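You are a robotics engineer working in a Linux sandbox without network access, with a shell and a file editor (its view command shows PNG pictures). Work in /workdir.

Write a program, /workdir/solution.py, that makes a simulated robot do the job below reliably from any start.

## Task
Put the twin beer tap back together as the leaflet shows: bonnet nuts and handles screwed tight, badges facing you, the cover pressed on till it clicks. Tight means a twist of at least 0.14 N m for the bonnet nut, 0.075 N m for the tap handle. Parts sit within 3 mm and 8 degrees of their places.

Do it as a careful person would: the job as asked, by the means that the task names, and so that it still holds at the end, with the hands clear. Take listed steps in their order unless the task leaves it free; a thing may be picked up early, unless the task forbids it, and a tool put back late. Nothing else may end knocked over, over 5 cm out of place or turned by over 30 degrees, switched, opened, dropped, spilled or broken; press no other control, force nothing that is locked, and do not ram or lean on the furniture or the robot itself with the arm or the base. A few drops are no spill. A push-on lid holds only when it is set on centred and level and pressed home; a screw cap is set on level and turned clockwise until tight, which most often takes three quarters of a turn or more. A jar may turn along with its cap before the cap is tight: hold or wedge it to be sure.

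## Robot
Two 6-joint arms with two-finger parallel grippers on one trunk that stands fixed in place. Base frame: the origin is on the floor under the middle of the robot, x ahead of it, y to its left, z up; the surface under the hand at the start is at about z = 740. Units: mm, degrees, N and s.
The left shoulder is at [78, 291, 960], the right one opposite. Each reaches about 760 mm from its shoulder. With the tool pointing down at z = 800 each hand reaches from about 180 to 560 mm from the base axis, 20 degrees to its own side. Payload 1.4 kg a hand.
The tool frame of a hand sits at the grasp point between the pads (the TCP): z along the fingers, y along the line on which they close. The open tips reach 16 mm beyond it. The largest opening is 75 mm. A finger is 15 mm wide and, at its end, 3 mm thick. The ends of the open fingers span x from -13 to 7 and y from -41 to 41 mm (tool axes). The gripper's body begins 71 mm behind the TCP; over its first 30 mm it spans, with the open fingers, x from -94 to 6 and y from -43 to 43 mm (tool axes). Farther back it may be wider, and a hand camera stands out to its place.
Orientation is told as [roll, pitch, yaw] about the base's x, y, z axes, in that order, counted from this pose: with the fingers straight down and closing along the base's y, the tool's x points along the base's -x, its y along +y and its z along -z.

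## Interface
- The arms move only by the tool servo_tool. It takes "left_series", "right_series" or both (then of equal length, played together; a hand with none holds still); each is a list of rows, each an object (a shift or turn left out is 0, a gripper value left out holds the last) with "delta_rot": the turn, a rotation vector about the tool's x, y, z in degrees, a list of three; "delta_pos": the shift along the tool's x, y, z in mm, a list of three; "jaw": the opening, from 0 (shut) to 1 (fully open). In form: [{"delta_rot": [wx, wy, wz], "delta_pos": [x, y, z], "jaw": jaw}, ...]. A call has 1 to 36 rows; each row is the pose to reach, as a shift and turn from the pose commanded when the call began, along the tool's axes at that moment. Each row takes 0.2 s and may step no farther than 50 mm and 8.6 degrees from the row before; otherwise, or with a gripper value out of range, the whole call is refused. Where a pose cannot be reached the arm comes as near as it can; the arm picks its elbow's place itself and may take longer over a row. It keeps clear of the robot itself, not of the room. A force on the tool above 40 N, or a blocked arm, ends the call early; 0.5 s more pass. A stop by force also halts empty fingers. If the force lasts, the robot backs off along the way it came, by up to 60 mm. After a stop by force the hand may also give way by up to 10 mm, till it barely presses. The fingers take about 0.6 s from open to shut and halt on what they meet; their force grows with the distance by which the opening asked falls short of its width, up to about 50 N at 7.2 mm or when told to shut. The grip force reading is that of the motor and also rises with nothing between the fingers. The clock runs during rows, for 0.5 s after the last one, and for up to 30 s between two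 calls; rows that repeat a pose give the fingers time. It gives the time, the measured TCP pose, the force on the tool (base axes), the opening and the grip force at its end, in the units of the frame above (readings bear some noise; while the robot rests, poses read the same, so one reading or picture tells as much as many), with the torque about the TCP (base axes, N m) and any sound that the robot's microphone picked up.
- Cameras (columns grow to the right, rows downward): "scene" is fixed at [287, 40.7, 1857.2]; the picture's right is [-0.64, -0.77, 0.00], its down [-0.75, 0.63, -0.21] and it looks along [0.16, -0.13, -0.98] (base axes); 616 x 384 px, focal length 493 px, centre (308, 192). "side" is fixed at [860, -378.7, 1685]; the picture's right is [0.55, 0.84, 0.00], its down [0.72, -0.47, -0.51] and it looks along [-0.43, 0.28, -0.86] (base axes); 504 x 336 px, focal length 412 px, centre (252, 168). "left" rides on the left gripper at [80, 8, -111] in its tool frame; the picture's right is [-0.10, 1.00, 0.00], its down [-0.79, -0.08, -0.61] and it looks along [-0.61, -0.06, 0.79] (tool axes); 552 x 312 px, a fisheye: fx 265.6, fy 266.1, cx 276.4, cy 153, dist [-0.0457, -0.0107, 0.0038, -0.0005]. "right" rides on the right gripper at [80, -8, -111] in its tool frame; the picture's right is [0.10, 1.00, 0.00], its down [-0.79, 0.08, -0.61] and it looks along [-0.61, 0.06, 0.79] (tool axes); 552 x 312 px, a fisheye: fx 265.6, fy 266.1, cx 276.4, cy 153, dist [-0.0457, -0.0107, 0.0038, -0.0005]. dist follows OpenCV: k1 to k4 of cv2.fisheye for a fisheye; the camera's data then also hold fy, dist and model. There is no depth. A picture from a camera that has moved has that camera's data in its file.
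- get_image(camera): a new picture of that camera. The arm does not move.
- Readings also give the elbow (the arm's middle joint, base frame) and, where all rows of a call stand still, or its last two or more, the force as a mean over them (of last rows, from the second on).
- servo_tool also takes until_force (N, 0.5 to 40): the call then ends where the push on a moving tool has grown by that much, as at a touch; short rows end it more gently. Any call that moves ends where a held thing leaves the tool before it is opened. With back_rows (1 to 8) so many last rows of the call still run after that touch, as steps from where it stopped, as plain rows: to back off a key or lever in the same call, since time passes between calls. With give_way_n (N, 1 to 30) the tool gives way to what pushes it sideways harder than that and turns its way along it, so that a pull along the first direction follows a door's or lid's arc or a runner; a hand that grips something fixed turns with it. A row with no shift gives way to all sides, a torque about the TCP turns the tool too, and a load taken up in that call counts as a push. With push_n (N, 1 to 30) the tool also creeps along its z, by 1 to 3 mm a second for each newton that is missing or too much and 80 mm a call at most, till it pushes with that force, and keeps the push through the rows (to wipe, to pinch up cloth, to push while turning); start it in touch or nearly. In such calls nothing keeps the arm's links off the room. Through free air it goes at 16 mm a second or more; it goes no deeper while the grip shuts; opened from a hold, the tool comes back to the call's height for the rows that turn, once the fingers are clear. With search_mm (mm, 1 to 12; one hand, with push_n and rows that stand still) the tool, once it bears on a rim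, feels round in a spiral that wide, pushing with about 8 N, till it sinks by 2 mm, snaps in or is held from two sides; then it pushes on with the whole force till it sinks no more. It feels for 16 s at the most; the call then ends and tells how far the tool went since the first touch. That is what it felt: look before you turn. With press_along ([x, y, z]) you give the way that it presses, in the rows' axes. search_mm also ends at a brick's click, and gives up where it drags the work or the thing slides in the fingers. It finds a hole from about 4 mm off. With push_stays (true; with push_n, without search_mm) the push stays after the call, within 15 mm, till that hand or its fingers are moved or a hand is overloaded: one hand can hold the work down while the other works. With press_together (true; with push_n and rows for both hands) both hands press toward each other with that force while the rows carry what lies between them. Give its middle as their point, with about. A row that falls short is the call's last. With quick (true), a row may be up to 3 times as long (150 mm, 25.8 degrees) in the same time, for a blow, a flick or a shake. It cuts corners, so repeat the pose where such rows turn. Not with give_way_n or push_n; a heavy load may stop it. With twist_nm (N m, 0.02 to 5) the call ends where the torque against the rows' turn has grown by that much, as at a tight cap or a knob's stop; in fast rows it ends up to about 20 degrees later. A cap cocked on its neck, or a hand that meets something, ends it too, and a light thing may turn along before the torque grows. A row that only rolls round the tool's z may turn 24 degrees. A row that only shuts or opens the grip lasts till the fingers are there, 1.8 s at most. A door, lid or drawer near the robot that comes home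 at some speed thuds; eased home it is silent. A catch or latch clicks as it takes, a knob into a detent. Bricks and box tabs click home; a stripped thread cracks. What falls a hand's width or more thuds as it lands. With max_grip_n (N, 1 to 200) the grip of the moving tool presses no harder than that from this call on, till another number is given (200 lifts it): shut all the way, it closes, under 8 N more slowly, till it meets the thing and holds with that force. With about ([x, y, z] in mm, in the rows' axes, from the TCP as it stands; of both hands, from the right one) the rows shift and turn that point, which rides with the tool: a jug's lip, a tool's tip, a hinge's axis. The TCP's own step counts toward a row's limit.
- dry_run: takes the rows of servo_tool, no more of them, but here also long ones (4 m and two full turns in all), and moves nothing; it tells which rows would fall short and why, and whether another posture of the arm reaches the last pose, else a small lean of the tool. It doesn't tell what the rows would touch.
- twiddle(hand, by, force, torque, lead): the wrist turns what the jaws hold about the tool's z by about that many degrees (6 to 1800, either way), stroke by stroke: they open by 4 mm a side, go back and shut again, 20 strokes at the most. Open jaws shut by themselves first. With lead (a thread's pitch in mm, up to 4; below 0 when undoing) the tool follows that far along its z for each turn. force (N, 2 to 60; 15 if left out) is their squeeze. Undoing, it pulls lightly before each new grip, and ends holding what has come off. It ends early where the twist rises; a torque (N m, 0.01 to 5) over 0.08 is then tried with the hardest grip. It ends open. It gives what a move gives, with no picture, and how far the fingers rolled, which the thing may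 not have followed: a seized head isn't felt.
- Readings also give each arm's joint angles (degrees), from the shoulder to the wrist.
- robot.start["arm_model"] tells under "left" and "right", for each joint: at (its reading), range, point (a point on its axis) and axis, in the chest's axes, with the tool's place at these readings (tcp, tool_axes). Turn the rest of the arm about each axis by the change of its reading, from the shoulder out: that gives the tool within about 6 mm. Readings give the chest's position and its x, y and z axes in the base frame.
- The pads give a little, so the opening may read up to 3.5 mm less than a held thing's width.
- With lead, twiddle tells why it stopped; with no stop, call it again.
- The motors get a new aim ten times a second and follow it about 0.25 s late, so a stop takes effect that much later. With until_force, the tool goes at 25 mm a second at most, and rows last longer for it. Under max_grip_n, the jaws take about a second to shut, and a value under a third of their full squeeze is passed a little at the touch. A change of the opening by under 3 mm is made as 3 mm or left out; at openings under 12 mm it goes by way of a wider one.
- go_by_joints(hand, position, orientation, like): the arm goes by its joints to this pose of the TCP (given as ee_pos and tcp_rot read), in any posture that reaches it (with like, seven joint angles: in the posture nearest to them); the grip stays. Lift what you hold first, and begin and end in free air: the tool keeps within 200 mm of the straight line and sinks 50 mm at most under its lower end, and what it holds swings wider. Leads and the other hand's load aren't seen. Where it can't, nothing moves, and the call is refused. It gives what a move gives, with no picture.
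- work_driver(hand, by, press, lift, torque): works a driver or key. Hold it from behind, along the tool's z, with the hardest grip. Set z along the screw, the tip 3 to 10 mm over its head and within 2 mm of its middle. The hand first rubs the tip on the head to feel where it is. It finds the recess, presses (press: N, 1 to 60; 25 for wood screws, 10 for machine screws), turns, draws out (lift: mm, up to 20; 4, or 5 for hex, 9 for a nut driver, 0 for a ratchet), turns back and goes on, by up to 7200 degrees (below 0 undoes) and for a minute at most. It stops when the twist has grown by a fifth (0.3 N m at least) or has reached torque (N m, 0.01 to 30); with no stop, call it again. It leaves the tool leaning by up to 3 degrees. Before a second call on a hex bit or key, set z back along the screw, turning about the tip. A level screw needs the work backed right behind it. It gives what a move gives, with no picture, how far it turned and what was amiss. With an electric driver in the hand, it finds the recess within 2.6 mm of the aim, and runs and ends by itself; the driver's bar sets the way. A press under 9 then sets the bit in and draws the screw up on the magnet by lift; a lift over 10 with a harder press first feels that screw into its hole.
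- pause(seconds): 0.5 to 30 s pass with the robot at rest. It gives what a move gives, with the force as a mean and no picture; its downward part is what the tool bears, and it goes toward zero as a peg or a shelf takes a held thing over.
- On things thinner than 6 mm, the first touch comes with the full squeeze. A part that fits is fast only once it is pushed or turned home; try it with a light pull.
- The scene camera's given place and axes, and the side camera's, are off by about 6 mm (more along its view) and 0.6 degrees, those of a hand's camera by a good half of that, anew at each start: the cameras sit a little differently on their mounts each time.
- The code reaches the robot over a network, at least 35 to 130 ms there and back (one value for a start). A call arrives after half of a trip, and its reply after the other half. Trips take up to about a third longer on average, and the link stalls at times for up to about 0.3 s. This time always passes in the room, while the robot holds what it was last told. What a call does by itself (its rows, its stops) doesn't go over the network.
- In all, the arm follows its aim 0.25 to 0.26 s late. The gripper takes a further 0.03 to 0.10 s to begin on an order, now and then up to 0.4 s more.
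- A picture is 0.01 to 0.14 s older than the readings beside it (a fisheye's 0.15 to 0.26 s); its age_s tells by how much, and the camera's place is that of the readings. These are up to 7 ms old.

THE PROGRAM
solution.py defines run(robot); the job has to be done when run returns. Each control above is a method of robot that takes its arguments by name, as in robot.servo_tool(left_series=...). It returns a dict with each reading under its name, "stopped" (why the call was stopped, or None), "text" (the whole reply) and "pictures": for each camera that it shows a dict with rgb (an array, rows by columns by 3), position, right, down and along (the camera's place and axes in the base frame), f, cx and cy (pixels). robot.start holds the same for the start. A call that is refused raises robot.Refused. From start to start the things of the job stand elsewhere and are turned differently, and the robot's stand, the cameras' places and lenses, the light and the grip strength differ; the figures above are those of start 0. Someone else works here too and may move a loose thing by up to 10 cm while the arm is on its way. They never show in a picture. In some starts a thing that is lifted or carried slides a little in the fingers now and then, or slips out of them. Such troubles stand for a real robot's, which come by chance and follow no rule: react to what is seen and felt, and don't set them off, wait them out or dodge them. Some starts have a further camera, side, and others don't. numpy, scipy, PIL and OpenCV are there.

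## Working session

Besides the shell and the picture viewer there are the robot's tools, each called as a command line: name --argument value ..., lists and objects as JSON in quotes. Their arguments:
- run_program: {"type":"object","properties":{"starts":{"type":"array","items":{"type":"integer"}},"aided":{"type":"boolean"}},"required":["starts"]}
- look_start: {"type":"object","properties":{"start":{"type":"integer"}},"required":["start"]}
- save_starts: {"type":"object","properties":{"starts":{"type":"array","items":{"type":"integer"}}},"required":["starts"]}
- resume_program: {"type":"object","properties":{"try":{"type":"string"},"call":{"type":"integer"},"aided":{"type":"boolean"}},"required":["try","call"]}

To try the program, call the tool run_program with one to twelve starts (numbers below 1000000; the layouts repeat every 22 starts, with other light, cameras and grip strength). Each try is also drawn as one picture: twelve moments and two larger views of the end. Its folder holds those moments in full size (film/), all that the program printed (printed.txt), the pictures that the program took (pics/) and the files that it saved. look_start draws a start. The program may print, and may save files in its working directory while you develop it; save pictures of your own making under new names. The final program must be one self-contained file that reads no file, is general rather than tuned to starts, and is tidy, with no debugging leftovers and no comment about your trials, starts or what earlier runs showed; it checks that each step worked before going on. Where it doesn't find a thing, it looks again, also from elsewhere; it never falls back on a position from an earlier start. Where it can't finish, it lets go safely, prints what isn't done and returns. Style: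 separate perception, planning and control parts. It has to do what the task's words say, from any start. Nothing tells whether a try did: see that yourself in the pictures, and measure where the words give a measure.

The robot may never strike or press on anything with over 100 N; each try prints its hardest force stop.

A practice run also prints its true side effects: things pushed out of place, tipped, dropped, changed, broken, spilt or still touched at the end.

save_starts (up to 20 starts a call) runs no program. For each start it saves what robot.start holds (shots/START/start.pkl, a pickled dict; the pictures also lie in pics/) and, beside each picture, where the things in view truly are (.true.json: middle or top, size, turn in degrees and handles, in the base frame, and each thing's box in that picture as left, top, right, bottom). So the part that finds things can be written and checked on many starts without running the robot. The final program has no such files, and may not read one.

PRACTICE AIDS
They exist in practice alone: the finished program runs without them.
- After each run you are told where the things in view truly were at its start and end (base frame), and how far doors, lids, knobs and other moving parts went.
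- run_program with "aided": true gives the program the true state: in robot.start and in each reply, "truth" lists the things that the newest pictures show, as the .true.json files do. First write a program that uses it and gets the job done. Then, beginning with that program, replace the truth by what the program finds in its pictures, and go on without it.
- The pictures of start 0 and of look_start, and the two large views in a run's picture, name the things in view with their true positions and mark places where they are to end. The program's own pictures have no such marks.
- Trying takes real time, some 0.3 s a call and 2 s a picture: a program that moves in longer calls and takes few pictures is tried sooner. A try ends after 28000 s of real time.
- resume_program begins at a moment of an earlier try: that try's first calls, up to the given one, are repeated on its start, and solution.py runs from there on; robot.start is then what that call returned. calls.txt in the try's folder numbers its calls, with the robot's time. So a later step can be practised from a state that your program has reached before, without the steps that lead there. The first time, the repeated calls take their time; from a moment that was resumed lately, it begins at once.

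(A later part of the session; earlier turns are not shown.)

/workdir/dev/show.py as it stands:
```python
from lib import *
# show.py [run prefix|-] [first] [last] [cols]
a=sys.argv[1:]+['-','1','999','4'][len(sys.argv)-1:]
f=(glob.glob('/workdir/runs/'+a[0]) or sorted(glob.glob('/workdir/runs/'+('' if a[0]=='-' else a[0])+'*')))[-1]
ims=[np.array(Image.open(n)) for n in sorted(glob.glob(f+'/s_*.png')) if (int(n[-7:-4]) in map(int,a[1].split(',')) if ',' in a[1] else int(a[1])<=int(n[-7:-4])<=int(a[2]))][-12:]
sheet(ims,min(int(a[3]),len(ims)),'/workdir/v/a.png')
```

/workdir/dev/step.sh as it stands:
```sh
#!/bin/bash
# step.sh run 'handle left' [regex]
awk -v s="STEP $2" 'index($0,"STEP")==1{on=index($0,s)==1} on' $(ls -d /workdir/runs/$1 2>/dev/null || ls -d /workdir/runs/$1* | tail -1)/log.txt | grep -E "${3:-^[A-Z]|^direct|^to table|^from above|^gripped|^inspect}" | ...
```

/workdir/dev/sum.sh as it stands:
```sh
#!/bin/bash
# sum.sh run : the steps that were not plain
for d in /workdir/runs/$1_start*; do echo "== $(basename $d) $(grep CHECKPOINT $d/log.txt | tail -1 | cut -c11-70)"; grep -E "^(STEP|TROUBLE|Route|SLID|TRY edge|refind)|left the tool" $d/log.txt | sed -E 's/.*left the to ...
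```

```bash
cd /workdir; grep -n "heard" runs/081_start77/log.txt | cut -c1-60; dev/sum.sh 081 1100 | sed 's/ refind \[[^]]*\] |//g' | cut -c1-800
```

```text
149:  send r 3 to [517.1, -69.4, 863.0] err [17.8, 9.3, 18.7
== 081_start106  0 call 877 real 1138 cpu 208 rss 452
friction ring left: fric rest 3.87 left 22 20 [-43 170 10] 90 | fric fit 2.16 left 12 80 [-224 188 10] 92 | e | 
friction ring right: fric drag 8.08 right 26 18 [38 -57 10] 0 | fric drag 3.87 right 30 30 [50 -99 10] 90 | fric rest 4.09 right 15 15 [51 -105 4] 0 | fric fit 0.69 right 10 10 [-249 159 4] 0 | e | e | 
handle right: hand rest 3.04 right 13 10 [-52 -122 10] 88 | hand fit 0.88 left 3 90 [-257 163 10] 87 | e | 
== 081_start77  0 call 769 real 1009 cpu 154 rss 454
bonnet nut right: bonn rest 2.75 right 20 20 [-308 -35 17] 0 | bonn fit 0.71 right 10 10 [-237 63 17] 0 | 
badge left: badg fit 1.2 left 28 28 [-42 215 44] 0 | e | e | e | 
== 081_start86  0 call 757 real 1002 cpu 151 rss 452
seat ring right: seat fit 1.67 right 40 40 [-89 -99 6] 1 | !the seat ring is no longer where it was | seat fit 0.81 right 11 10 [-138 -141 6] 1 | e | e | e | 
== 081_start87  0 call 708 real 914 cpu 136 rss 454
== 081_start88  0 call 788 real 1076 cpu 184 rss 453
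seat ring right: seat rest 4.92 right 0 0 [-43 -132 9] 90 | seat fit 2.27 right 30 60 [-282 47 9] 90 | e | 
friction ring left: fric drag 2.59 right 50 50 [-70 -14 4] 0 | fric fit 1.38 left 40 40 [-95 -5 4] 0 | e | 
badge left: badg fit 1.4 left 36 36 [-30 174 44] 0 | e | e | e | 
== 081_start89  0 call 861 real 1166 cpu 217 rss 454
friction ring left: fric drag 6.42 left 55 52 [38 56 10] 0 | fric fit 1.26 right 2 50 [-52 -327 12] 48 | e | e | 
friction ring right: fric drag 6.86 left 48 43 [48 66 10] 89 | fric drag 7.33 left 51 45 [53 54 10] 90 | fric drag 6.77 left 50 43 [49 65 10] 88 | fric drag 7.73 left 47 42 [48 68 10] 90 | fric drag 7.89 left 44 37 [48 72 10] 90 | fric drag 3.41 left 40 40 [55 84 4] 1 | fric fit 1.87 left 40 40 [74 95 4] 0 | e | 
== 081_start92  0 call 712 real 974 cpu 164 rss 384
friction ring left: fric drag 3.18 left 40 40 [-327 98 4] 1 | fric fit 3.57 left 20 20 [-295 68 4] 1 | e | 
handle left: hand drag 4.73 left 19 19 [-59 119 10] 88 | hand rest 3.35 left 19 18 [-52 139 11] 87 | !there is no free way for the left hand | hand fit 1 left 27 60 [-237 -46 11] 87 | e | 
== 081_start98  0 call 1106 real 1524 cpu 367 rss 459
cover left: cove fit 1.53 left 40 40 [-300 38 7] 0 | !the cover is no longer where it was | cove rest 3.56 left 30 30 [-368 24 7] 0 | cove fit 1.31 left 40 40 [-257 4 7] 0 | e | 
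seat ring left: seat drag 3.08 right 44 44 [-71 21 9] 90 | seat fit 0.99 left 31 30 [-123 -27 6] 1 | e | e | e | 
seat ring right: seat drag 3.15 left 49 49 [-71 15 9] 90 | seat drag 3.33 left 51 51 [-71 16 9] 90 | seat rest 8.7 right 30 0 [-71 16 9] 90 | !the seat ring is no longer where it was | seat drag 3.41 left 46 46 [-71 16 9] 90 | seat inf [-425 -466 9] 92 | !no hand can take the seat ring from where it lies | seat inf [-424 -471 9] 91 | !no hand can take the seat ring from where it lies | seat drag 3.95 left 49 49 [-66 14 9] 90 | seat drag 3.89 left 51 51 [-65 9 9] 90 | seat drag 4.04 left 49 49 [-68 2 9] 89 | seat drag 3.94 left 50 50 [-73 -2 9] 89 | seat rest 6.16 right 11 5 [-80 -4 9] 89 | seat fit 1.95 left 31 60 [-306 37 9] 89 | e | S | 
handle right: hand rest 2.1 left 44 41 [-159 -75 10] 87 | hand fit 0.58 left 7 80 [-258 20 10] 87 | e | 
```

```bash
cd /workdir && dev/step.sh 081_start98 'seat ring right' '^T |Route|TROUBLE|send . 3[0-9] |inspect' 150 | head -60; grep -n "CHECKPOINT" runs/081_start98/log.txt | head -4
```

```text
inspect seat ring [516.29,55.93,748.91] 89.86 0.88
Route seat drag 3.15 ('left',49,49) [-71.0,15.0,9.0] 90
T 29 - fit 0.83 off [75.4,0.1,0.0] tilt 89 F [-5,4,1]
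T 30 - fit 0.79 off [75.4,0.1,-0.1] tilt 89 F [-3,2,3]
  send l 33 to [425.7,60.9,762.2] err [-0.9,0.4,-1.7] [0.4,0.3,-0.3] F [2.4,-1.3,-2.0] T [0.04,0.04,-0.05] w 0.0 35.7  
inspect seat ring [445.44,60.77,748.9] 90.0 0.0
inspect seat ring [174.51,-379.28,749.28] 26.86 0.19
inspect seat ring [398.4,-15.81,751.46] 50.5 0.78
inspect seat ring [162.49,-301.83,746.01] 0.16 0.31
inspect seat ring [189.55,-357.81,745.9] 0.0 0.0
inspect seat ring [516.23,56.75,748.91] 89.98 0.87
Route seat drag 3.33 ('left',51,51) [-71.0,16.0,9.0] 90
T 31 - fit 0.78 off [72.9,-19.3,-0.1] tilt 90 F [-3,1,0]
T 32 - fit 0.75 off [72.9,-19.3,-0.1] tilt 91 F [-3,2,2]
  send l 33 to [426.4,79.7,761.6] err [-1.0,0.1,-1.6] [0.3,0.7,-0.6] F [3.6,-2.3,-2.7] T [0.02,0.04,-0.06] w 0.0 35.5  
inspect seat ring [447.52,58.68,748.9] 90.0 0.0
inspect seat ring [162.9,70.96,748.91] 90.08 0.31
inspect seat ring [166.04,99.98,748.9] 91.29 0.35
inspect seat ring [163.07,-229.35,748.93] 89.43 0.37
inspect seat ring [164.43,14.08,748.9] 90.78 0.46
inspect seat ring [516.37,56.81,748.91] 90.33 0.87
Route seat rest 8.7 ('right',30,0) [-71.0,16.0,9.0] 90
T 33 - fit 0.70 off [246.2,56.3,0.1] tilt 90 F [0,0,1]
T 34 - fit 0.39 off [246.2,56.3,0.1] tilt 90 F [-3,-3,1]
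TROUBLE seat ring right the seat ring is no longer where it was
inspect seat ring [516.3,56.91,748.89] 90.12 0.84
Route seat drag 3.41 ('left',46,46) [-71.0,16.0,9.0] 90
T 35 - fit 0.80 off [110.3,-0.1,-0.0] tilt 90 F [-1,0,2]
T 36 - fit 0.81 off [110.2,-0.2,-0.2] tilt 89 F [0,0,2]
  send l 33 to [390.6,62.5,762.2] err [-0.3,0.8,-2.3] [0.3,0.5,-0.5] F [3.2,-1.3,-2.1] T [0.01,0.09,-0.03] w 0.0 39.1  
inspect seat ring [399.51,-15.08,750.98] 48.93 0.79
inspect seat ring [417.27,47.94,748.9] 90.0 0.0
inspect seat ring [612.71,148.34,752.49] 42.78 0.41
inspect seat ring [161.98,-424.95,748.89] 92.0 0.67
Route seat inf [-425.0,-466.0,9.0] 92
TROUBLE seat ring right no hand can take the seat ring from where it lies
inspect seat ring [162.16,-429.85,748.9] 90.95 0.65
Route seat inf [-424.0,-471.0,9.0] 91
TROUBLE seat ring right no hand can take the seat ring from where it lies
inspect seat ring [158.76,-433.27,750.1] 84.15 0.53
inspect seat ring [338.82,366.94,755.45] 50.99 0.35
inspect seat ring [520.7,54.82,748.91] 89.89 0.85
Route seat drag 3.95 ('left',49,49) [-66.0,14.0,9.0] 90
T 37 - fit 0.76 off [39.9,22.4,0.1] tilt 90 F [0,0,2]
T 38 - fit 0.74 off [40.0,22.6,-0.0] tilt 89 F [-1,1,2]
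  send l 33 to [465.2,35.8,761.8] err [-0.6,0.7,-1.5] [0.0,-0.0,0.3] F [1.3,1.6,-0.8] T [0.02,0.01,0.01] w 0.0 38.7  
inspect seat ring [485.86,26.31,748.9] 90.0 0.0
inspect seat ring [521.94,49.68,748.9] 89.99 0.86
Route seat drag 3.89 ('left',51,51) [-65.0,9.0,9.0] 90
T 39 - fit 0.79 off [72.7,19.6,-0.1] tilt 89 F [-1,0,2]
T 40 - fit 0.74 off [72.8,19.5,-0.2] tilt 89 F [-3,2,2]
  send l 33 to [432.8,34.9,761.6] err [-0.4,0.3,-1.6] [0.4,0.6,-0.0] F [4.2,-2.0,-1.9] T [-0.01,0.02,-0.05] w 0.0 39.3  
inspect seat ring [460.52,21.08,748.9] 90.0 0.0
inspect seat ring [518.22,42.99,748.91] 89.09 0.88
Route seat drag 4.04 ('left',49,49) [-68.0,2.0,9.0] 89
T 41 - fit 0.81 off [22.4,39.2,-0.1] tilt 89 F [-4,3,2]
T 42 - fit 0.82 off [22.4,39.1,-0.1] tilt 88 F [1,0,1]
  send l 33 to [480.3,9.3,763.7] err [1.8,-1.5,2.5] [-0.2,-0.3,-0.3] F [-2.5,3.5,2.9] T [-0.04,-0.02,-0.05] w 0.0 39.4  
inspect seat ring [498.31,-5.06,748.9] 90.0 0.0
inspect seat ring [513.24,38.54,748.89] 88.97 0.88
74:CHECKPOINT 13 call 46 real 95 cpu 19 rss 458
215:CHECKPOINT 12 call 123 real 182 cpu 33 rss 459
333:CHECKPOINT 11 call 177 real 274 cpu 61 rss 459
781:CHECKPOINT 10 call 461 real 760 cpu 247 rss 459
```

```bash
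cd /workdir && cat src/n_grasps.py
```

```text
# ----------------------------------------------------------------------------
# Planning: grasps
# ----------------------------------------------------------------------------

TIP_PINCH, DEEP_PINCH = np.array([1.5, 0.0, 11.8]), np.array([-1.0, 0.0, 8.0])
SHUT_TIPS = np.array([(x, y, FINGER_TIP) for x in (-4, 6) for y in (-3.3, 3.3)])


class Grasp:
    """The tool's pose in a part's frame, the width that the fingers meet, and how much worse than the best it is.

    The part's points `centred` come to lie midway between the fingers as they close.
    """

    def __init__(self, height, R, width, cost=0.0, pinch=TIP_PINCH, centred=((0, 0, -10), (0, 0, 10))):
        self.pose, self.width, self.cost = Pose((0, 0, height), R) @ Pose(-pinch), width, cost
        self.centred = np.array(centred) + UP * height


def grasps_of(kind, step=10):
    leans = np.arange(-130.0, 131, step)
    if kind is HANDLE:
        return [Grasp(height, leaning(0, lean), width, cost)
                for height, width, cost in ((11, 17, 0.0), (32, 18, 0.6), (50, 20.5, 0.9)) for lean in leans if abs(lean) > 45]
    if kind is LEVER:
        return [Grasp(52, leaning(spin, lean), 8, lean / 60, DEEP_PINCH)
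                for spin in range(0, 180, 10) for lean in range(0, 71, 10)]
    if kind is BADGE:
        rims = [Grasp(42, rx(roll) @ leaning(0, lean), 50, abs(roll) / 90 + abs(lean) / 90, DEEP_PINCH, (4 * EX, -4 * EX))
                for roll in range(-60, 61, 10) for lean in range(-10, 91, 10)]
        faces = [Grasp(42, rx(roll) @ leaning(spin, 0), 8, 0.6 + abs(roll) / 120, DEEP_PINCH, (9 * EY, -9 * EY, 9 * UP))
                 for roll in range(-90, 91, 10) for spin in (90, -90)]
        return rims + faces
    height, pinch = {COVER: 9.3, SEAT_RING: 11, FRICTION_RING: 8.3, NUT: 21}[kind], DEEP_PINCH if kind is NUT else TIP_PINCH
    return [Grasp(height, leaning(0, lean), 2 * kind.radius, abs(lean) / 60, pinch) for lean in leans]


def spare_grasps_of(kind):
    """More grasps, good enough to move a part to a better spot: closer together, and also by its two ends."""
    if kind is HANDLE:
        return [Grasp(height, leaning(0, lean), 2 * kind.radius_at(height), abs(height - 50) / 60)
                for height in range(10, 80, 8) for lean in range(-145, 146, 5) if abs(lean) > 30]
    ends = [Grasp(kind.height / 2, rx(turn) @ TOOL_DOWN, kind.height, 0.0, TIP_PINCH + 0.4 * kind.radius * UP, 10 * circle(3))
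            for turn in (90, -90)]
    return ends + grasps_of(kind, 5)


def symmetries_of(kind, flips, step):
    """The changes of a part's pose that leave it as it is."""
    spins = [Pose(R=rz(spin)) for spin in range(0, 360, 360 if kind is BADGE else 180 if kind is LEVER else step)]
    return spins + [Pose((0, 0, kind.height), rx(180)) @ spin for spin in spins if kind.either_way and flips]


GRASPS = {kind: grasps_of(kind) for kind in LOOSE_KINDS + (LEVER, BADGE)}
HAND_CORNERS = np.array([(86, 0, -119), (-85, 45, -80), (-85, -45, -80), (0, 50, -75), (0, -50, -75), (-CRANK, 0, -HAND)])


def line_through(legs):
    """Some offsets along a way, closer together at its start."""
    shares = (0, 0.15, 0.35, 0.6, 1) if len(legs) == 1 else (0.5, 1)
    return [start + share * (end - start) for start, end in zip([0 * UP] + legs, legs) for share in shares]


class WaysOut:
    """The ways, each a list of offsets, on which a part can leave its place: straight up, or sideways first."""

    SHIFTS = np.concatenate([circle(12) * length for length in (20, 45, 80)])

    def __init__(self, part, room, rise, lying):
        self.part, self.room, self.rise, self.lying, self.known = part, room, rise, lying, {}

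    def gap(self, offset):
        return self.room.solids.distance(self.part.surface + offset).min()

    def free(self, legs):
        key = np.round(legs).tobytes()
            need = min(self.gap(3 * UP), 2.0) - 0.5
            lifted = (offset for offset in line_through(legs) if offset[2] > 3)
            self.known[key] = self.gap(legs[-1]) > 5 and all(self.gap(offset) > need for offset in lifted)

    def toward(self, back, access):
        """Some ways with their costs, the best first. The last resort is the way by which the fingers came."""
        if not self.lying or self.free([self.rise * UP]):
            yield [self.rise * UP], 0.0
        if self.lying:
            if self.free([access]):
                yield [access], 0.5
            shifts = self.SHIFTS[np.argsort(np.linalg.norm(self.SHIFTS, axis=1) / 40 - 3 * unit(self.SHIFTS) @ back)]
            ways = ([lift * UP, shift + (lift + 0.1 * norm(shift)) * UP, shift + self.rise * UP]
                    for shift in shifts for lift in (4, 12))
            yield from ((legs, 1.0) for legs in itertools.islice(filter(self.free, ways), 5))
            yield [access], 6.0


class Hold:
    """A hand at a part: the tool's pose, its way in with open fingers, its way out with the part, and how awkward it all is."""

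    def __init__(self, side, grasp, tool, access, opening, legs, cost):
        self.side, self.grasp, self.tool, self.access, self.opening = side, grasp, tool, access, opening
        self.legs, self.rise, self.cost = legs, legs[-1][2], cost


class Reach:
    """Rates the poses of one hand in a room."""

    def __init__(self, survey, side, room):
        self.survey, self.side, self.room, self.palm = survey, side, room, palm_balls(side)

    def arm_gap(self, tool, joints):
        """The room round the arm and the palm, with the other arm parked."""
        balls = np.concatenate([placed(self.palm, tool), link_balls(joints, self.side)[1]])
        return min(self.room.gap(balls), arms_gap(balls, parked_balls(opposite(self.side))))

    def posture(self, tool):
        """How awkward the arm is with the tool like this, leaving the fingers aside; infinite if it cannot be."""
        joints = self.survey.joints_for(self.side, tool)
        margin = self.survey.joint_room(self.side, joints)
        if margin < 4:
            return np.inf
        gap = self.arm_gap(tool, joints)
        if gap < 6:
            return np.inf
        setbacks = sum(side == self.side and norm(tool.p - other.p) < 30 and (tool.R * other.R).sum() > 2.93
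                       for side, other in self.room.setbacks)
        return 5 / margin + 6 / gap + ((joints[4] - 90) / 70) ** 2 + (joints[5] / 130) ** 2 + 0.7 * setbacks ** 2

    def finger_gap(self, tool, opening):
        return self.room.gap(placed(finger_balls(opening), tool))

    def along(self, tool, legs, opening):
        """How awkward the arm gets when the tool goes by these offsets; infinite if something is in the way."""
        line = [tool.shifted(offset) for offset in line_through(legs)]
        if any(self.finger_gap(pose, opening + 2) < min(0.8 + norm(pose.p - tool.p) / 10, 5) for pose in line):
            return np.inf
        return max(self.posture(line[-1]), self.posture(line[-2]))

    def blind(self, grasp, tool, offset):
        """Whether something stands between the hand's camera, this far from the grasp, and the foot of the part."""
        eye, foot = tool((80, 8 * sign_of(self.side), -111)) + offset, (tool @ grasp.pose.inv).p
        return self.room.solids.hide([foot + 45 * unit(eye - foot)], eye, shrink=-9.0)[0]

    def way_in(self, grasp, tool, length, slanting):
        """The offset from which open fingers come to a grasp without brushing the part, their opening, and the cost."""
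        ways = [UP] + [unit(lift * UP - tool.axis) for lift in (0.4, 0.0) if slanting and tool.axis[2] < -0.2]
        for extra, way in zip((0.0, 0.5, 0.8), ways):
            sidelong = way @ tool.R[:, 1] if grasp.width else 0.0
            access = length * unit(way - sidelong * tool.R[:, 1] - abs(sidelong) * tool.axis)
            for opening, price in ((grasp.width + 14, 0.0), (grasp.width + 6, 1.0)) if grasp.width else ((0, 0.0),):
                cost = self.along(tool, [access], opening)
                if cost < np.inf:
                    return access, opening, cost, extra + price + 2 * self.blind(grasp, tool, 0.35 * access)
        return None

    def hold(self, grasp, tool, ways, tilt=0.0):
        """The best Hold with this grasp, with room to tilt the part by so much; None if there is none."""
        cost = self.posture(tool)
        if tilt:
            cost = max(cost, self.posture(tool.shifted(10 * UP).turned(rotation(-1.3 * tilt * tool.R[:, 1]))))
        way_in = cost < np.inf and self.way_in(grasp, tool, ways.rise, ways.lying)
        if not way_in:
            return None
        access, opening, cost_in, extra = way_in
        for legs, price in ways.toward(-tool.axis, access) if grasp.width else [([access], 0.0)]:
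            cost_out = cost_in if norm(legs[0] - access) < 2 else self.along(tool, legs, grasp.width)
            if cost_out < np.inf:
                return Hold(self.side, grasp, tool, access, opening, legs, max(cost, cost_in, cost_out) + extra + price)
        return None

    def holds(self, part, grasps, rise, lying, tilt=0.0, step=10):
        """For each of the grasps that works on this part, lying or to be placed, the best Hold."""
        frames, found = [part.pose @ symmetry for symmetry in symmetries_of(part.kind, lying, step)], {}
        places, turns = np.array([frame.p for frame in frames]), np.array([frame.R for frame in frames])
        ways = WaysOut(part, self.room, rise, lying and not part.guided)
        for grasp in grasps:
            corners = places[:, None] + grasp.pose(HAND_CORNERS) @ turns.transpose(0, 2, 1)
            wrist = np.linalg.norm(corners[:, -1] - shoulder(self.side), axis=1)
            likely = np.flatnonzero((corners[..., 2].min(1) > TABLE + 22) & (wrist < 605))
            rated = sorted((self.posture(frames[k] @ grasp.pose), k) for k in likely)
            options = (self.hold(grasp, frames[k] @ grasp.pose, ways, tilt) for cost, k in rated if cost < np.inf)
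            options = list(itertools.islice(filter(None, options), 4))
            if options:
                found[grasp] = min(options, key=cost_of)
        return found

    def leeway(self, tool):
        """By how much the arm, with its fingers shut, keeps within all its limits; negative if it does not."""
        joints = self.survey.joints_for(self.side, tool)
        return min(self.arm_gap(tool, joints) - 6, 2 * (self.survey.joint_room(self.side, joints) - 4),
                   2 * (self.finger_gap(tool, 2) - 1))

    def touches(self, part):
        """Holds with the shut fingertips on top of a part, the best ones first."""
        kind, random = part.kind, np.random.default_rng(len(self.room.setbacks))
        top = 1 / max(abs(part.pose.axis[2]) / (kind.height / 2), norm(part.pose.axis[:2]) / kind.radius_at(kind.height / 2))

        flat = 0.4 * kind.radius * (abs(part.pose.axis[2]) > 0.95)

        def grasp_with(turn, lean, roll, x, y):
            R = leaning(heading(part.middle - shoulder(self.side)) + turn, lean) @ rz(roll)
            lowness, spot = np.exp(-SHUT_TIPS @ R[2] / 1.5), np.r_[flat * np.sin(np.radians([x, y])), top]
            return Grasp(kind.height / 2, part.pose.R.T @ R, 0, pinch=lowness @ SHUT_TIPS / lowness.sum() - spot @ R)

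        tries, rated = random.uniform([-90, -10, -160, -90, -90], [90, 75, 160, 90, 90], (1500, 5)), []
        for spread in (12, 8, 5, 3, 2, 0):
            rated += [(self.leeway(part.pose @ grasp_with(*angles).pose), angles) for angles in tries]
            rated.sort(key=first, reverse=True)
            tries = np.repeat([angles for _, angles in rated[:30]], 10, 0) + random.normal(0, spread, (300, 5)) * [1, 1, 1, 4, 4]
        grasps, ways = [grasp_with(*angles) for leeway, angles in rated[::4] if leeway > 0], WaysOut(part, self.room, 45, True)
        holds = list(filter(None, (self.hold(grasp, part.pose @ grasp.pose, ways) for grasp in grasps)))
        for hold in holds:
            hold.cost += 8 / max(self.finger_gap(hold.tool.shifted(-2 * UP), 2), 0.5)
        return sorted(holds, key=cost_of)

    def drag_end(self, pick, end):
        """The Hold at the end of a drag, during which the tool may swing a little to spare the arm; None if there is none."""
        level = end.pose @ pick.grasp.pose
        pivot = unit(cross(pick.tool.axis, level.p - pick.tool.p))
        for turn in (0, 7, 14):
            tool = level.turned(rotation(turn * pivot), level(SHUT_TIPS.mean(0)))
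            line = (pick.tool.toward(tool, share) for share in (1, 0.75, 0.5, 0.25))
            if all(self.posture(pose) < np.inf and self.finger_gap(pose, 2) > 0.8 for pose in line):
                return self.hold(pick.grasp, tool, WaysOut(end, self.room, 45, True))
        return None

    def from_above(self, place, pinch, width, sweep):
        """The cost and pose of the best tool that has its point `pinch` at a place and can turn to and fro about it."""
        options = [(np.inf, None)]
        for lean, turn in itertools.product(range(0, 61, 5), range(-60, 61, 15)):
            tool = Pose(place, leaning(heading(place - shoulder(self.side)) + turn, lean)) @ Pose(-pinch)
            poses = [tool.turned(rz(a), place) for a in np.linspace(sweep / 2, -sweep / 2, 5 if sweep else 1)]
            cost = lean / 40
            for pose in poses + [poses[0].shifted(45 * UP)]:
                if cost < min(options, key=first)[0]:
                    cost = max(cost, lean / 40 + self.posture(pose)) if self.finger_gap(pose, width) > 0.8 else np.inf
            options.append((cost, tool))
        return min(options, key=first)


# ----------------------------------------------------------------------------
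# Planning: routes of a part
# ----------------------------------------------------------------------------

class Route:
    """One move of a part, from one Hold to another. It is to "fit", to "rest" on the table, or to "drag" there."""

    def __init__(self, cost=np.inf, pick=None, place=None, purpose="fit"):
        self.cost, self.pick, self.place, self.purpose = cost, pick, place, purpose


def cost_of(option):
    return option.cost


def cheapest(routes):
    return min(routes, key=cost_of, default=Route())


def pairs(picks, places, purpose):
    """The routes with those grasps that work at both ends."""
    return [Route(pick.cost + places[grasp].cost + grasp.cost * (purpose == "fit"), pick, places[grasp], purpose)
            for grasp, pick in picks.items() if grasp in places]


class Routes:
    """The ways to bring one part to its seat."""

    EASY, DEAD_END = 3.0, 12.0

    def __init__(self, survey, sides, room, part, side):
        self.survey, self.room, self.part, self.kind = survey, room, part, part.kind
        self.reaches = [Reach(survey, hand, room) for hand in sides]
        seat = Part(part.kind, survey.pose("tap") @ seat_of(part.kind, side))
        rise = ENTRY_HEIGHTS[part.kind] - SEAT_HEIGHTS[part.kind]
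        self.lift = max(45, rise + 15) if part.guided else 45
        self.fitting = [reach.holds(seat, GRASPS[part.kind], rise + 15, False, ENTRY_TILTS.get(part.kind, 0.0))
                        for reach in self.reaches]

    def best(self, may_rest):
        """The part's next move: to its seat if that is easy, else to a spot from which it is easier."""
        direct = self.to_seat(self.part)
        if self.kind not in LOOSE_KINDS or direct.cost < (self.EASY if may_rest else np.inf):
            return direct
        route = self.to_table(GRASPS[self.kind], direct.cost - 1) if direct.cost < np.inf else self.aside()
        return route if route.cost < np.inf else direct

    def aside(self):
        """The best route, by whatever means, to a better spot on the table."""
        route = self.to_table(GRASPS[self.kind], np.inf)
        if route.cost == np.inf:
            route = self.to_table(spare_grasps_of(self.kind), np.inf, step=5)
        return route if route.cost < np.inf else self.by_dragging()

    def to_seat(self, part):
        return cheapest(route for reach, places in zip(self.reaches, self.fitting)
                        for route in pairs(reach.holds(part, places, self.lift, True), places, "fit"))

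    def to_table(self, grasps, limit, step=10):
        """The best route to a free spot, and an attitude, from which the way to the seat costs less than `limit`."""
        routes = []
        for reach in self.reaches:
            picks = reach.holds(self.part, grasps, self.lift, True, step=step).values()
            picks = {pick.grasp: pick for pick in sorted(picks, key=lambda pick: pick.cost + pick.grasp.cost * (step < 10))[:30]}
            for rank, spot in enumerate(free_spots(self.survey, self.room, self.kind, reach.side, 3) if picks else ()):
                for rest in rest_choices(self.part, spot):
                    route = cheapest(pairs(picks, reach.holds(rest, picks, 35, False), "rest"))
                    routes.append((route.cost + 0.3 * rank, route, rest))
        best = Route()
        for cost, route, rest in sorted(routes, key=first):
            if cost + 0.8 < best.cost:
                onward = min(self.to_seat(rest).cost, self.DEAD_END)
                route.cost = cost + 1.5 * onward if onward < limit else np.inf
                best = cheapest([best, route])
        return best

    def after_drag(self, shift):
        """The part after it was dragged by this much, and the cost of that; infinite if it would run into something."""
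        part, solids = self.part, self.room.solids
        surface = part.surface + 1.5 * UP
        least = min(0.0, solids.distance(surface).min() - 0.5)
        blocked = [min(solids.distance(surface + share * shift + aside).min() for share in np.linspace(0.2, 1, 8)) < least
                   for aside in np.outer([0, -4, 4], cross(UP, unit(shift)))]
        floor = self.survey.ground(np.array([part.middle, part.middle + shift]))
        end = Part(self.kind, part.pose.shifted(shift + (floor[1] - floor[0]) * UP))
        if blocked[0]:
            return end, np.inf
        holds = [hold for reach in self.reaches for hold in reach.holds(end, GRASPS[self.kind], 45, True).values()]
        distance = min(norm(end.middle - shoulder(reach.side)) for reach in self.reaches)
        tried = sum(hand is None and norm(pose.p - end.pose.p) < 25 for hand, pose in self.room.setbacks)
        grasping = min((hold.cost for hold in holds), default=self.DEAD_END + distance / 50)
        rolling = norm(cross(unit(shift), part.pose.axis)) * (45 < part.tilt < 135)
        return end, grasping + norm(shift) / 100 + 1.5 * any(blocked) + tried + 2 * rolling

    def by_dragging(self):
        """The best route on which the fingertips drag the part to where it can be grasped, or else toward the hand."""
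        routes, touches = [], [reach.touches(self.part)[:80] for reach in self.reaches]
        for shift in np.concatenate([circle(count) * length for count, length in ((12, 25), (12, 45), (24, 75), (12, 110))]):
            end, cost = self.after_drag(shift)
            for reach, picks in zip(self.reaches, touches) if cost < np.inf else ():
                drags = ((pick, place) for pick in picks for place in [reach.drag_end(pick, end)] if place)
                routes += [Route(max(pick.cost, place.cost) + cost, pick, place, "drag")
                           for pick, place in itertools.islice(drags, 1)]
        return cheapest(routes)


def free_spots(survey, room, kind, hand, count=4):
    """Points on the bare table, with room round them, where this hand works at ease."""
    points = survey.bare[survey.bare[:, 0] > 265]
    gaps = room.solids.distance(points + 3 * UP) - kind.height / 2
    offsets = points[:, :2] - shoulder(hand)[:2]
    costs = np.abs(np.linalg.norm(offsets, axis=1) - 370) / 100 + np.abs(points[:, 1]) / 600 + 60 / np.maximum(gaps, 1)
    costs[gaps < 25] = np.inf
    spots = []
    while len(spots) < count and costs.min(initial=np.inf) < np.inf:
        spots.append(points[np.argmin(costs)])
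        costs[np.linalg.norm(points - spots[-1], axis=1) < 70] = np.inf
    return spots


def rest_choices(part, spot):
    """The part standing at a spot, lying there in any direction, or, if it is so now, upside down."""
    kind = part.kind
    lying = [Part(kind, Pose(spot + kind.radius * UP - R[:, 2] * kind.height / 2, R)) for R in frames_along(circle(12))]
    standing = Part(kind, Pose(spot))
    return [standing] * (kind is not HANDLE) + lying * (kind is not COVER) + [standing.flipped()] * (part.tilt > 135)
```

```bash
cd /workdir && rm -f v/a.png; dev/py show.py 081_start98 29,30,32,34,36,38 0 3; dev/step.sh 081_start98 'seat ring right' 'Route|send' 150 | sed -n 3,16p
```

```text
Route seat drag 3.15 ('left',49,49) [-71.0,15.0,9.0] 90
  send l 10 to [507.2,56.3,819.1] err [-1.0,0.3,0.8] [-0.1,0.2,0.3] F [-2.5,1.1,2.2] T [0.04,0.03,0.05] w 0.0 35.6  
  send l 2 to [507.9,55.4,817.1] err [-1.7,-0.0,-0.3] [0.0,0.1,0.2] F [-5.1,3.5,1.3] T [0.01,0.06,0.02] w 0.0 35.8  
  send l 4 to [508.6,54.8,791.3] err [-1.1,-1.0,0.2] [0.2,0.1,-0.2] F [-2.7,2.5,2.6] T [-0.02,0.06,-0.07] w 0.0 36.0  
  send l 3 to [508.2,55.8,778.1] err [-1.4,-0.6,0.5] [0.2,0.1,-0.3] F [-2.6,2.3,1.0] T [0.0,0.06,-0.06] w 0.0 35.8  
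  send l 3 to [508.4,55.9,774.1] err [-1.5,-0.5,1.3] [0.3,0.2,-0.4] F [-2.0,1.5,2.3] T [0.03,0.05,-0.02] w 0.0 35.9  
  send l 33 to [425.7,60.9,762.2] err [-0.9,0.4,-1.7] [0.4,0.3,-0.3] F [2.4,-1.3,-2.0] T [0.04,0.04,-0.05] w 0.0 35.7  
  send l 6 to [435.4,55.8,817.1] err [0.5,-0.3,-0.6] [-0.0,0.1,-0.1] F [3.2,-2.5,-1.4] T [0.01,0.01,0.0] w 0.0 35.7  
  send l 9 to [393.8,127.2,880.3] err [0.7,-0.4,-0.9] [-0.1,0.1,0.3] F [-1.5,0.6,-2.3] T [0.0,-0.06,0.05] w 0.0 35.9  
  send l 8 to [403.2,63.9,831.3] err [-0.8,0.6,0.8] [-0.1,0.0,-0.3] F [-3.6,3.2,1.0] T [0.03,0.01,-0.01] w 0.0 35.3  
  send l 18 to [290.0,-198.4,846.2] err [1.8,-1.7,1.4] [0.1,-0.2,0.3] F [-5.9,5.6,0.6] T [-0.03,-0.05,0.03] w 0.0 35.6  
  send l 3 to [271.3,-186.8,844.0] err [-0.4,-0.3,-1.3] [0.2,0.3,-0.2] F [4.9,-5.6,-0.7] T [0.03,0.06,-0.06] w 0.0 36.1  
  send l 19 to [246.9,291.6,1007.5] err [1.3,0.3,-0.4] [-0.1,-0.1,-0.4] F [1.8,-0.6,2.1] T [-0.02,-0.02,-0.05] w 0.0 35.2  
  send r 11 to [364.9,-31.4,830.6] err [-0.8,0.7,0.1] [0.1,0.4,0.4] F [-0.4,-0.1,0.4] T [-0.03,0.08,0.02] w 0.0 39.5  
```

View /workdir/v/a.png

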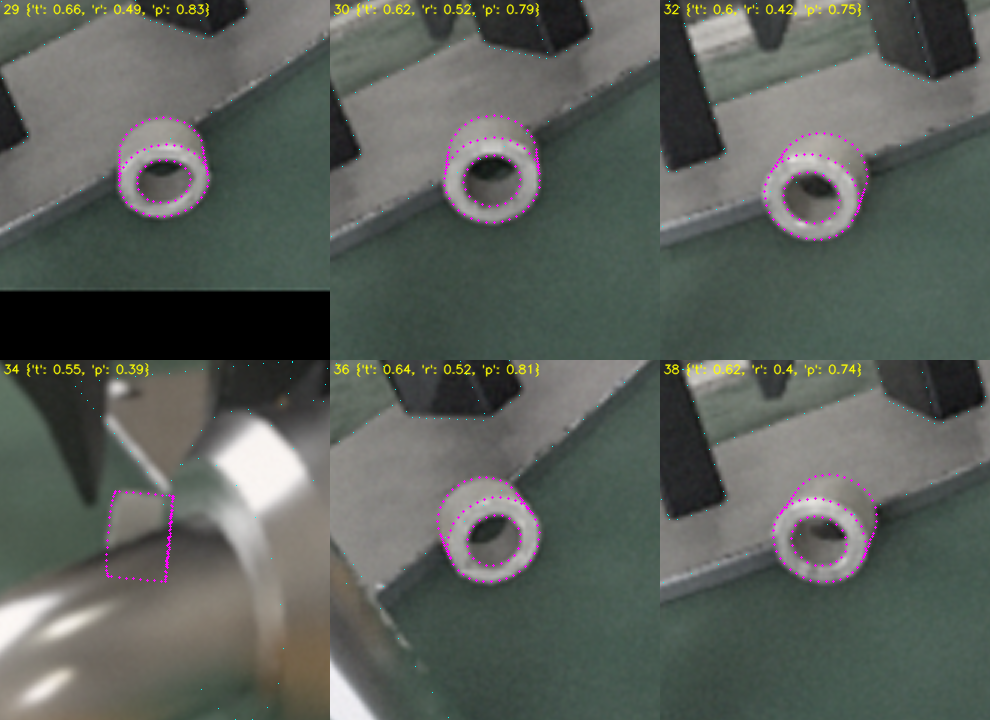

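```bash
cd /workdir && grep -n "stand(" src/*.py | cut -c1-150; sed -n '/^def guess_poses/,$p' src/e_parts.py
```

```text
src/b_models.py:125:def stand(margin):
src/e_parts.py:192:    on_table_top &= Solids(survey.solids() + stand(0)).distance(points.reshape(-1, 3)).reshape(agreed.shape) > 0
src/m_paths.py:65:        self.solids, self.balls, self.setbacks = Solids(list(solids) + stand(16)), balls, setbacks
src/q_cell.py:45:        picture.cover_solids(Solids(stand(0)))
src/q_cell.py:53:        blockers, options = Solids(stand(2) + list(blockers)), []
def guess_poses(kind, sights, survey, near, spread, count=500):
    """For each way of resting, the part near a point that best matches the pictures; the best one first."""
    sights = sorted(sights, key=lambda sight: -sight.worth(near, kind.colour))[:4]
    random, found = np.random.default_rng(0), []
    still, leaning_range = resting_tilts(kind)
    for low, high in [(tilt, tilt) for tilt in still] + [leaning_range]:
        size = count if high else count // 3
        tries = np.column_stack([near[:2] + random.normal(0, spread, (size, 2)), random.uniform(low, high, size),
                                 random.uniform(0, 360, size)])
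        for scale in (1.0, 0.5, 0.25, None):
            middles, axes = rest_poses(kind, survey, tries, low < high)
            scores = match_poses(kind, sights, middles, axes)
            order = np.argsort(-scores)
            if scale is None or scores[order[0]] < 0.2:
                break
            best = tries[order[:10]]
            turned = best + np.column_stack([2 * kind.lopsided * axes[order[:10], :2], np.zeros(10), np.full(10, 180)])
            steps = random.normal(0, scale, (size // 30 * 10, 4)) * [0.4 * spread, 0.4 * spread, 10, 15]
            tries = np.concatenate([best, turned, best.repeat(size // 30, 0) + steps])
            tries[:, 2] = np.clip(tries[:, 2], low, high)
        found.append(part_at(kind, middles[order[0]], axes[order[0]], scores[order[0]] - (0.05 if low < high else 0.0)))
    return sorted(found, key=lambda part: -part.match)


def colour_spots(sights, survey, kind, limit):
    """Points where the pictures agree on a patch of a part's colour, no wider than the part, on mat, board or plate."""
    xs, ys = np.arange(110.0, 900, 4), np.arange(-780.0, 780, 4)
    points = np.array(grid(xs, ys, 0)).reshape(len(xs), len(ys), 3)
    points[..., 2] = survey.ground(points) + (28 if kind is NUT else 8)
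    total = backing = weights = 0
    for sight in sights:
        picture = sight.picture
        uv, worth = picture.pixels(points), np.minimum(picture.clarity(points), 1.0)
        seen = look_up(sight.evidence(kind.colour), uv)
        total, weights = total + worth * seen[..., 0], weights + worth * seen[..., 1]
        ground = picture.colour("mat") + picture.colour("wood") + 1 - sight.off_plate
        backing = backing + worth * seen[..., 1] * look_up(ground, uv)
    agreed = cv2.morphologyEx(np.float32(total / (weights + 0.15)), cv2.MORPH_CLOSE, np.ones((3, 3)))
    agreed = cv2.GaussianBlur(agreed, (0, 0), 1.0)
    wider = cv2.getStructuringElement(cv2.MORPH_ELLIPSE, (2 * round(kind.radius / 4) + 5,) * 2)
    on_table_top = cv2.blur(backing, (21, 21)) > 0.3 * cv2.blur(weights, (21, 21))
    on_table_top &= Solids(survey.solids() + stand(0)).distance(points.reshape(-1, 3)).reshape(agreed.shape) > 0
    on_table_top &= np.hypot(points[..., 0] - shoulder("left")[0], np.abs(points[..., 1]) - shoulder("left")[1]) < 780
    scores = np.where(on_table_top & (agreed > 0), agreed - cv2.morphologyEx(agreed, cv2.MORPH_OPEN, wider), 0)
    spots = []
    while len(spots) < limit and scores.max() > 0.1:
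        i, j = np.unravel_index(np.argmax(scores), scores.shape)
        spots.append(points[i, j])
        scores[max(i - 5, 0):i + 6, max(j - 5, 0):j + 6] = 0
    return spots


def overlap(a, b):
    """Whether two guesses claim the same place."""
    return min(Solids(a.solids()).distance([b.middle])[0], Solids(b.solids()).distance([a.middle])[0]) < 4


def find_parts(sights, survey, kinds, limit=14):
    """Likely places of parts of these kinds, the best first."""
    guesses = [guess_poses(kind, sights, survey, spot, kind.spread, 300)[0]
               for kind in kinds for spot in colour_spots(sights, survey, kind, limit)]
    return sorted((guess for guess in guesses if guess.match > 0.3), key=lambda part: -part.merit)


def fit_part(part, sights, survey):
    """The part moved so that its edges lie on those in the pictures, with a match that also counts the edges."""
    kind, pictures, blockers = part.kind, [sight.picture for sight in sights], Solids(survey.solids())
    middle, lift = Pose(part.middle, part.pose.R), Pose((0, 0, -kind.height / 2))
    still = min(abs(part.tilt - tilt) for tilt in resting_tilts(kind)[0] + [180]) < 0.1

    def pose_at(x):
        return middle.shifted(x[:3]) @ Pose(R=rotation([x[3], x[4], 0])) @ lift

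    def poses_of(x):
        return [(picture.camera @ Pose(R=rotation([*x[5 + 2 * k:7 + 2 * k], 0]))).inv @ pose_at(x)
                for k, picture in enumerate(pictures)]

    def outlines_of(x, poses):
        found = []
        for picture, seen in zip(pictures, poses):
            points, tangents = kind.shape.edges(seen, np.zeros(3))
            keep = ~blockers.hide(pose_at(x)(points), picture.camera.p, 1.0)
            found.append(Outline(picture, points[keep], tangents[keep], seen))
        return found

    turns = [12, 12] if not still else [1, 1] if abs(part.pose.axis[2]) > 0.9 else [1.5, 12]
    prior = information_of([4, 4, 0.4 if still else 3], turns, [0.3, 0.3] * len(pictures))
    problem = poses_of, outlines_of, np.zeros(len(prior))
    x, _, support = fit_edges(*problem, prior, (2.5, 2, 1.4, 1, 0.8), search_edges(*problem, np.linalg.inv(prior), 0.2))
    fitted = Part(kind, pose_at(x))
    colour = match_poses(kind, sights, fitted.middle[None], fitted.pose.axis[None])[0]
    oddness = (0.0 if still else 0.03 if fitted.propped(blockers) else 0.09) + 0.04 * (fitted.tilt > 105)
    fitted.match, fitted.still = (colour + share_of(support)) / 2 - oddness, still
    fitted.detail = (round(float(colour), 2), round(share_of(support), 2))  # DBG
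    return fitted


def measure_part(kind, near, sights, survey):
    """The part of this kind near a point that fits close pictures best."""
    guesses = guess_poses(kind, sights, survey, near, kind.spread)
    if kind is NUT:
        guesses += [guess.flipped() for guess in guesses if guess.tilt > 45 or guess.tilt < 1]
    fits = [fit_part(guess, sights, survey) for guess in guesses if guess.match > 0.2]
    if kind.either_way and 0.55 < max([fit.match for fit in fits], default=0) < 0.78:
        # The outline of a ring tells little of how it lies, so its edges are tried from many sides.
        for tilt, turn in ((25, 360), (50, 360), (90, 180)):
            tries = np.array([(*guesses[0].middle[:2], tilt, bearing) for bearing in range(0, turn, 45)])
            fits += [fit_part(part_at(kind, middle, axis), sights, survey)
                     for middle, axis in zip(*rest_poses(kind, survey, tries, tilt < 90))]
    dbg("measure", kind.name, [(round(f.tilt), round(heading(f.pose.axis)), *f.detail) for f in sorted(fits, key=lambda f: -f.match)[:4]])  # DBG
    return max(fits, key=lambda part: part.match, default=guesses[0])
```

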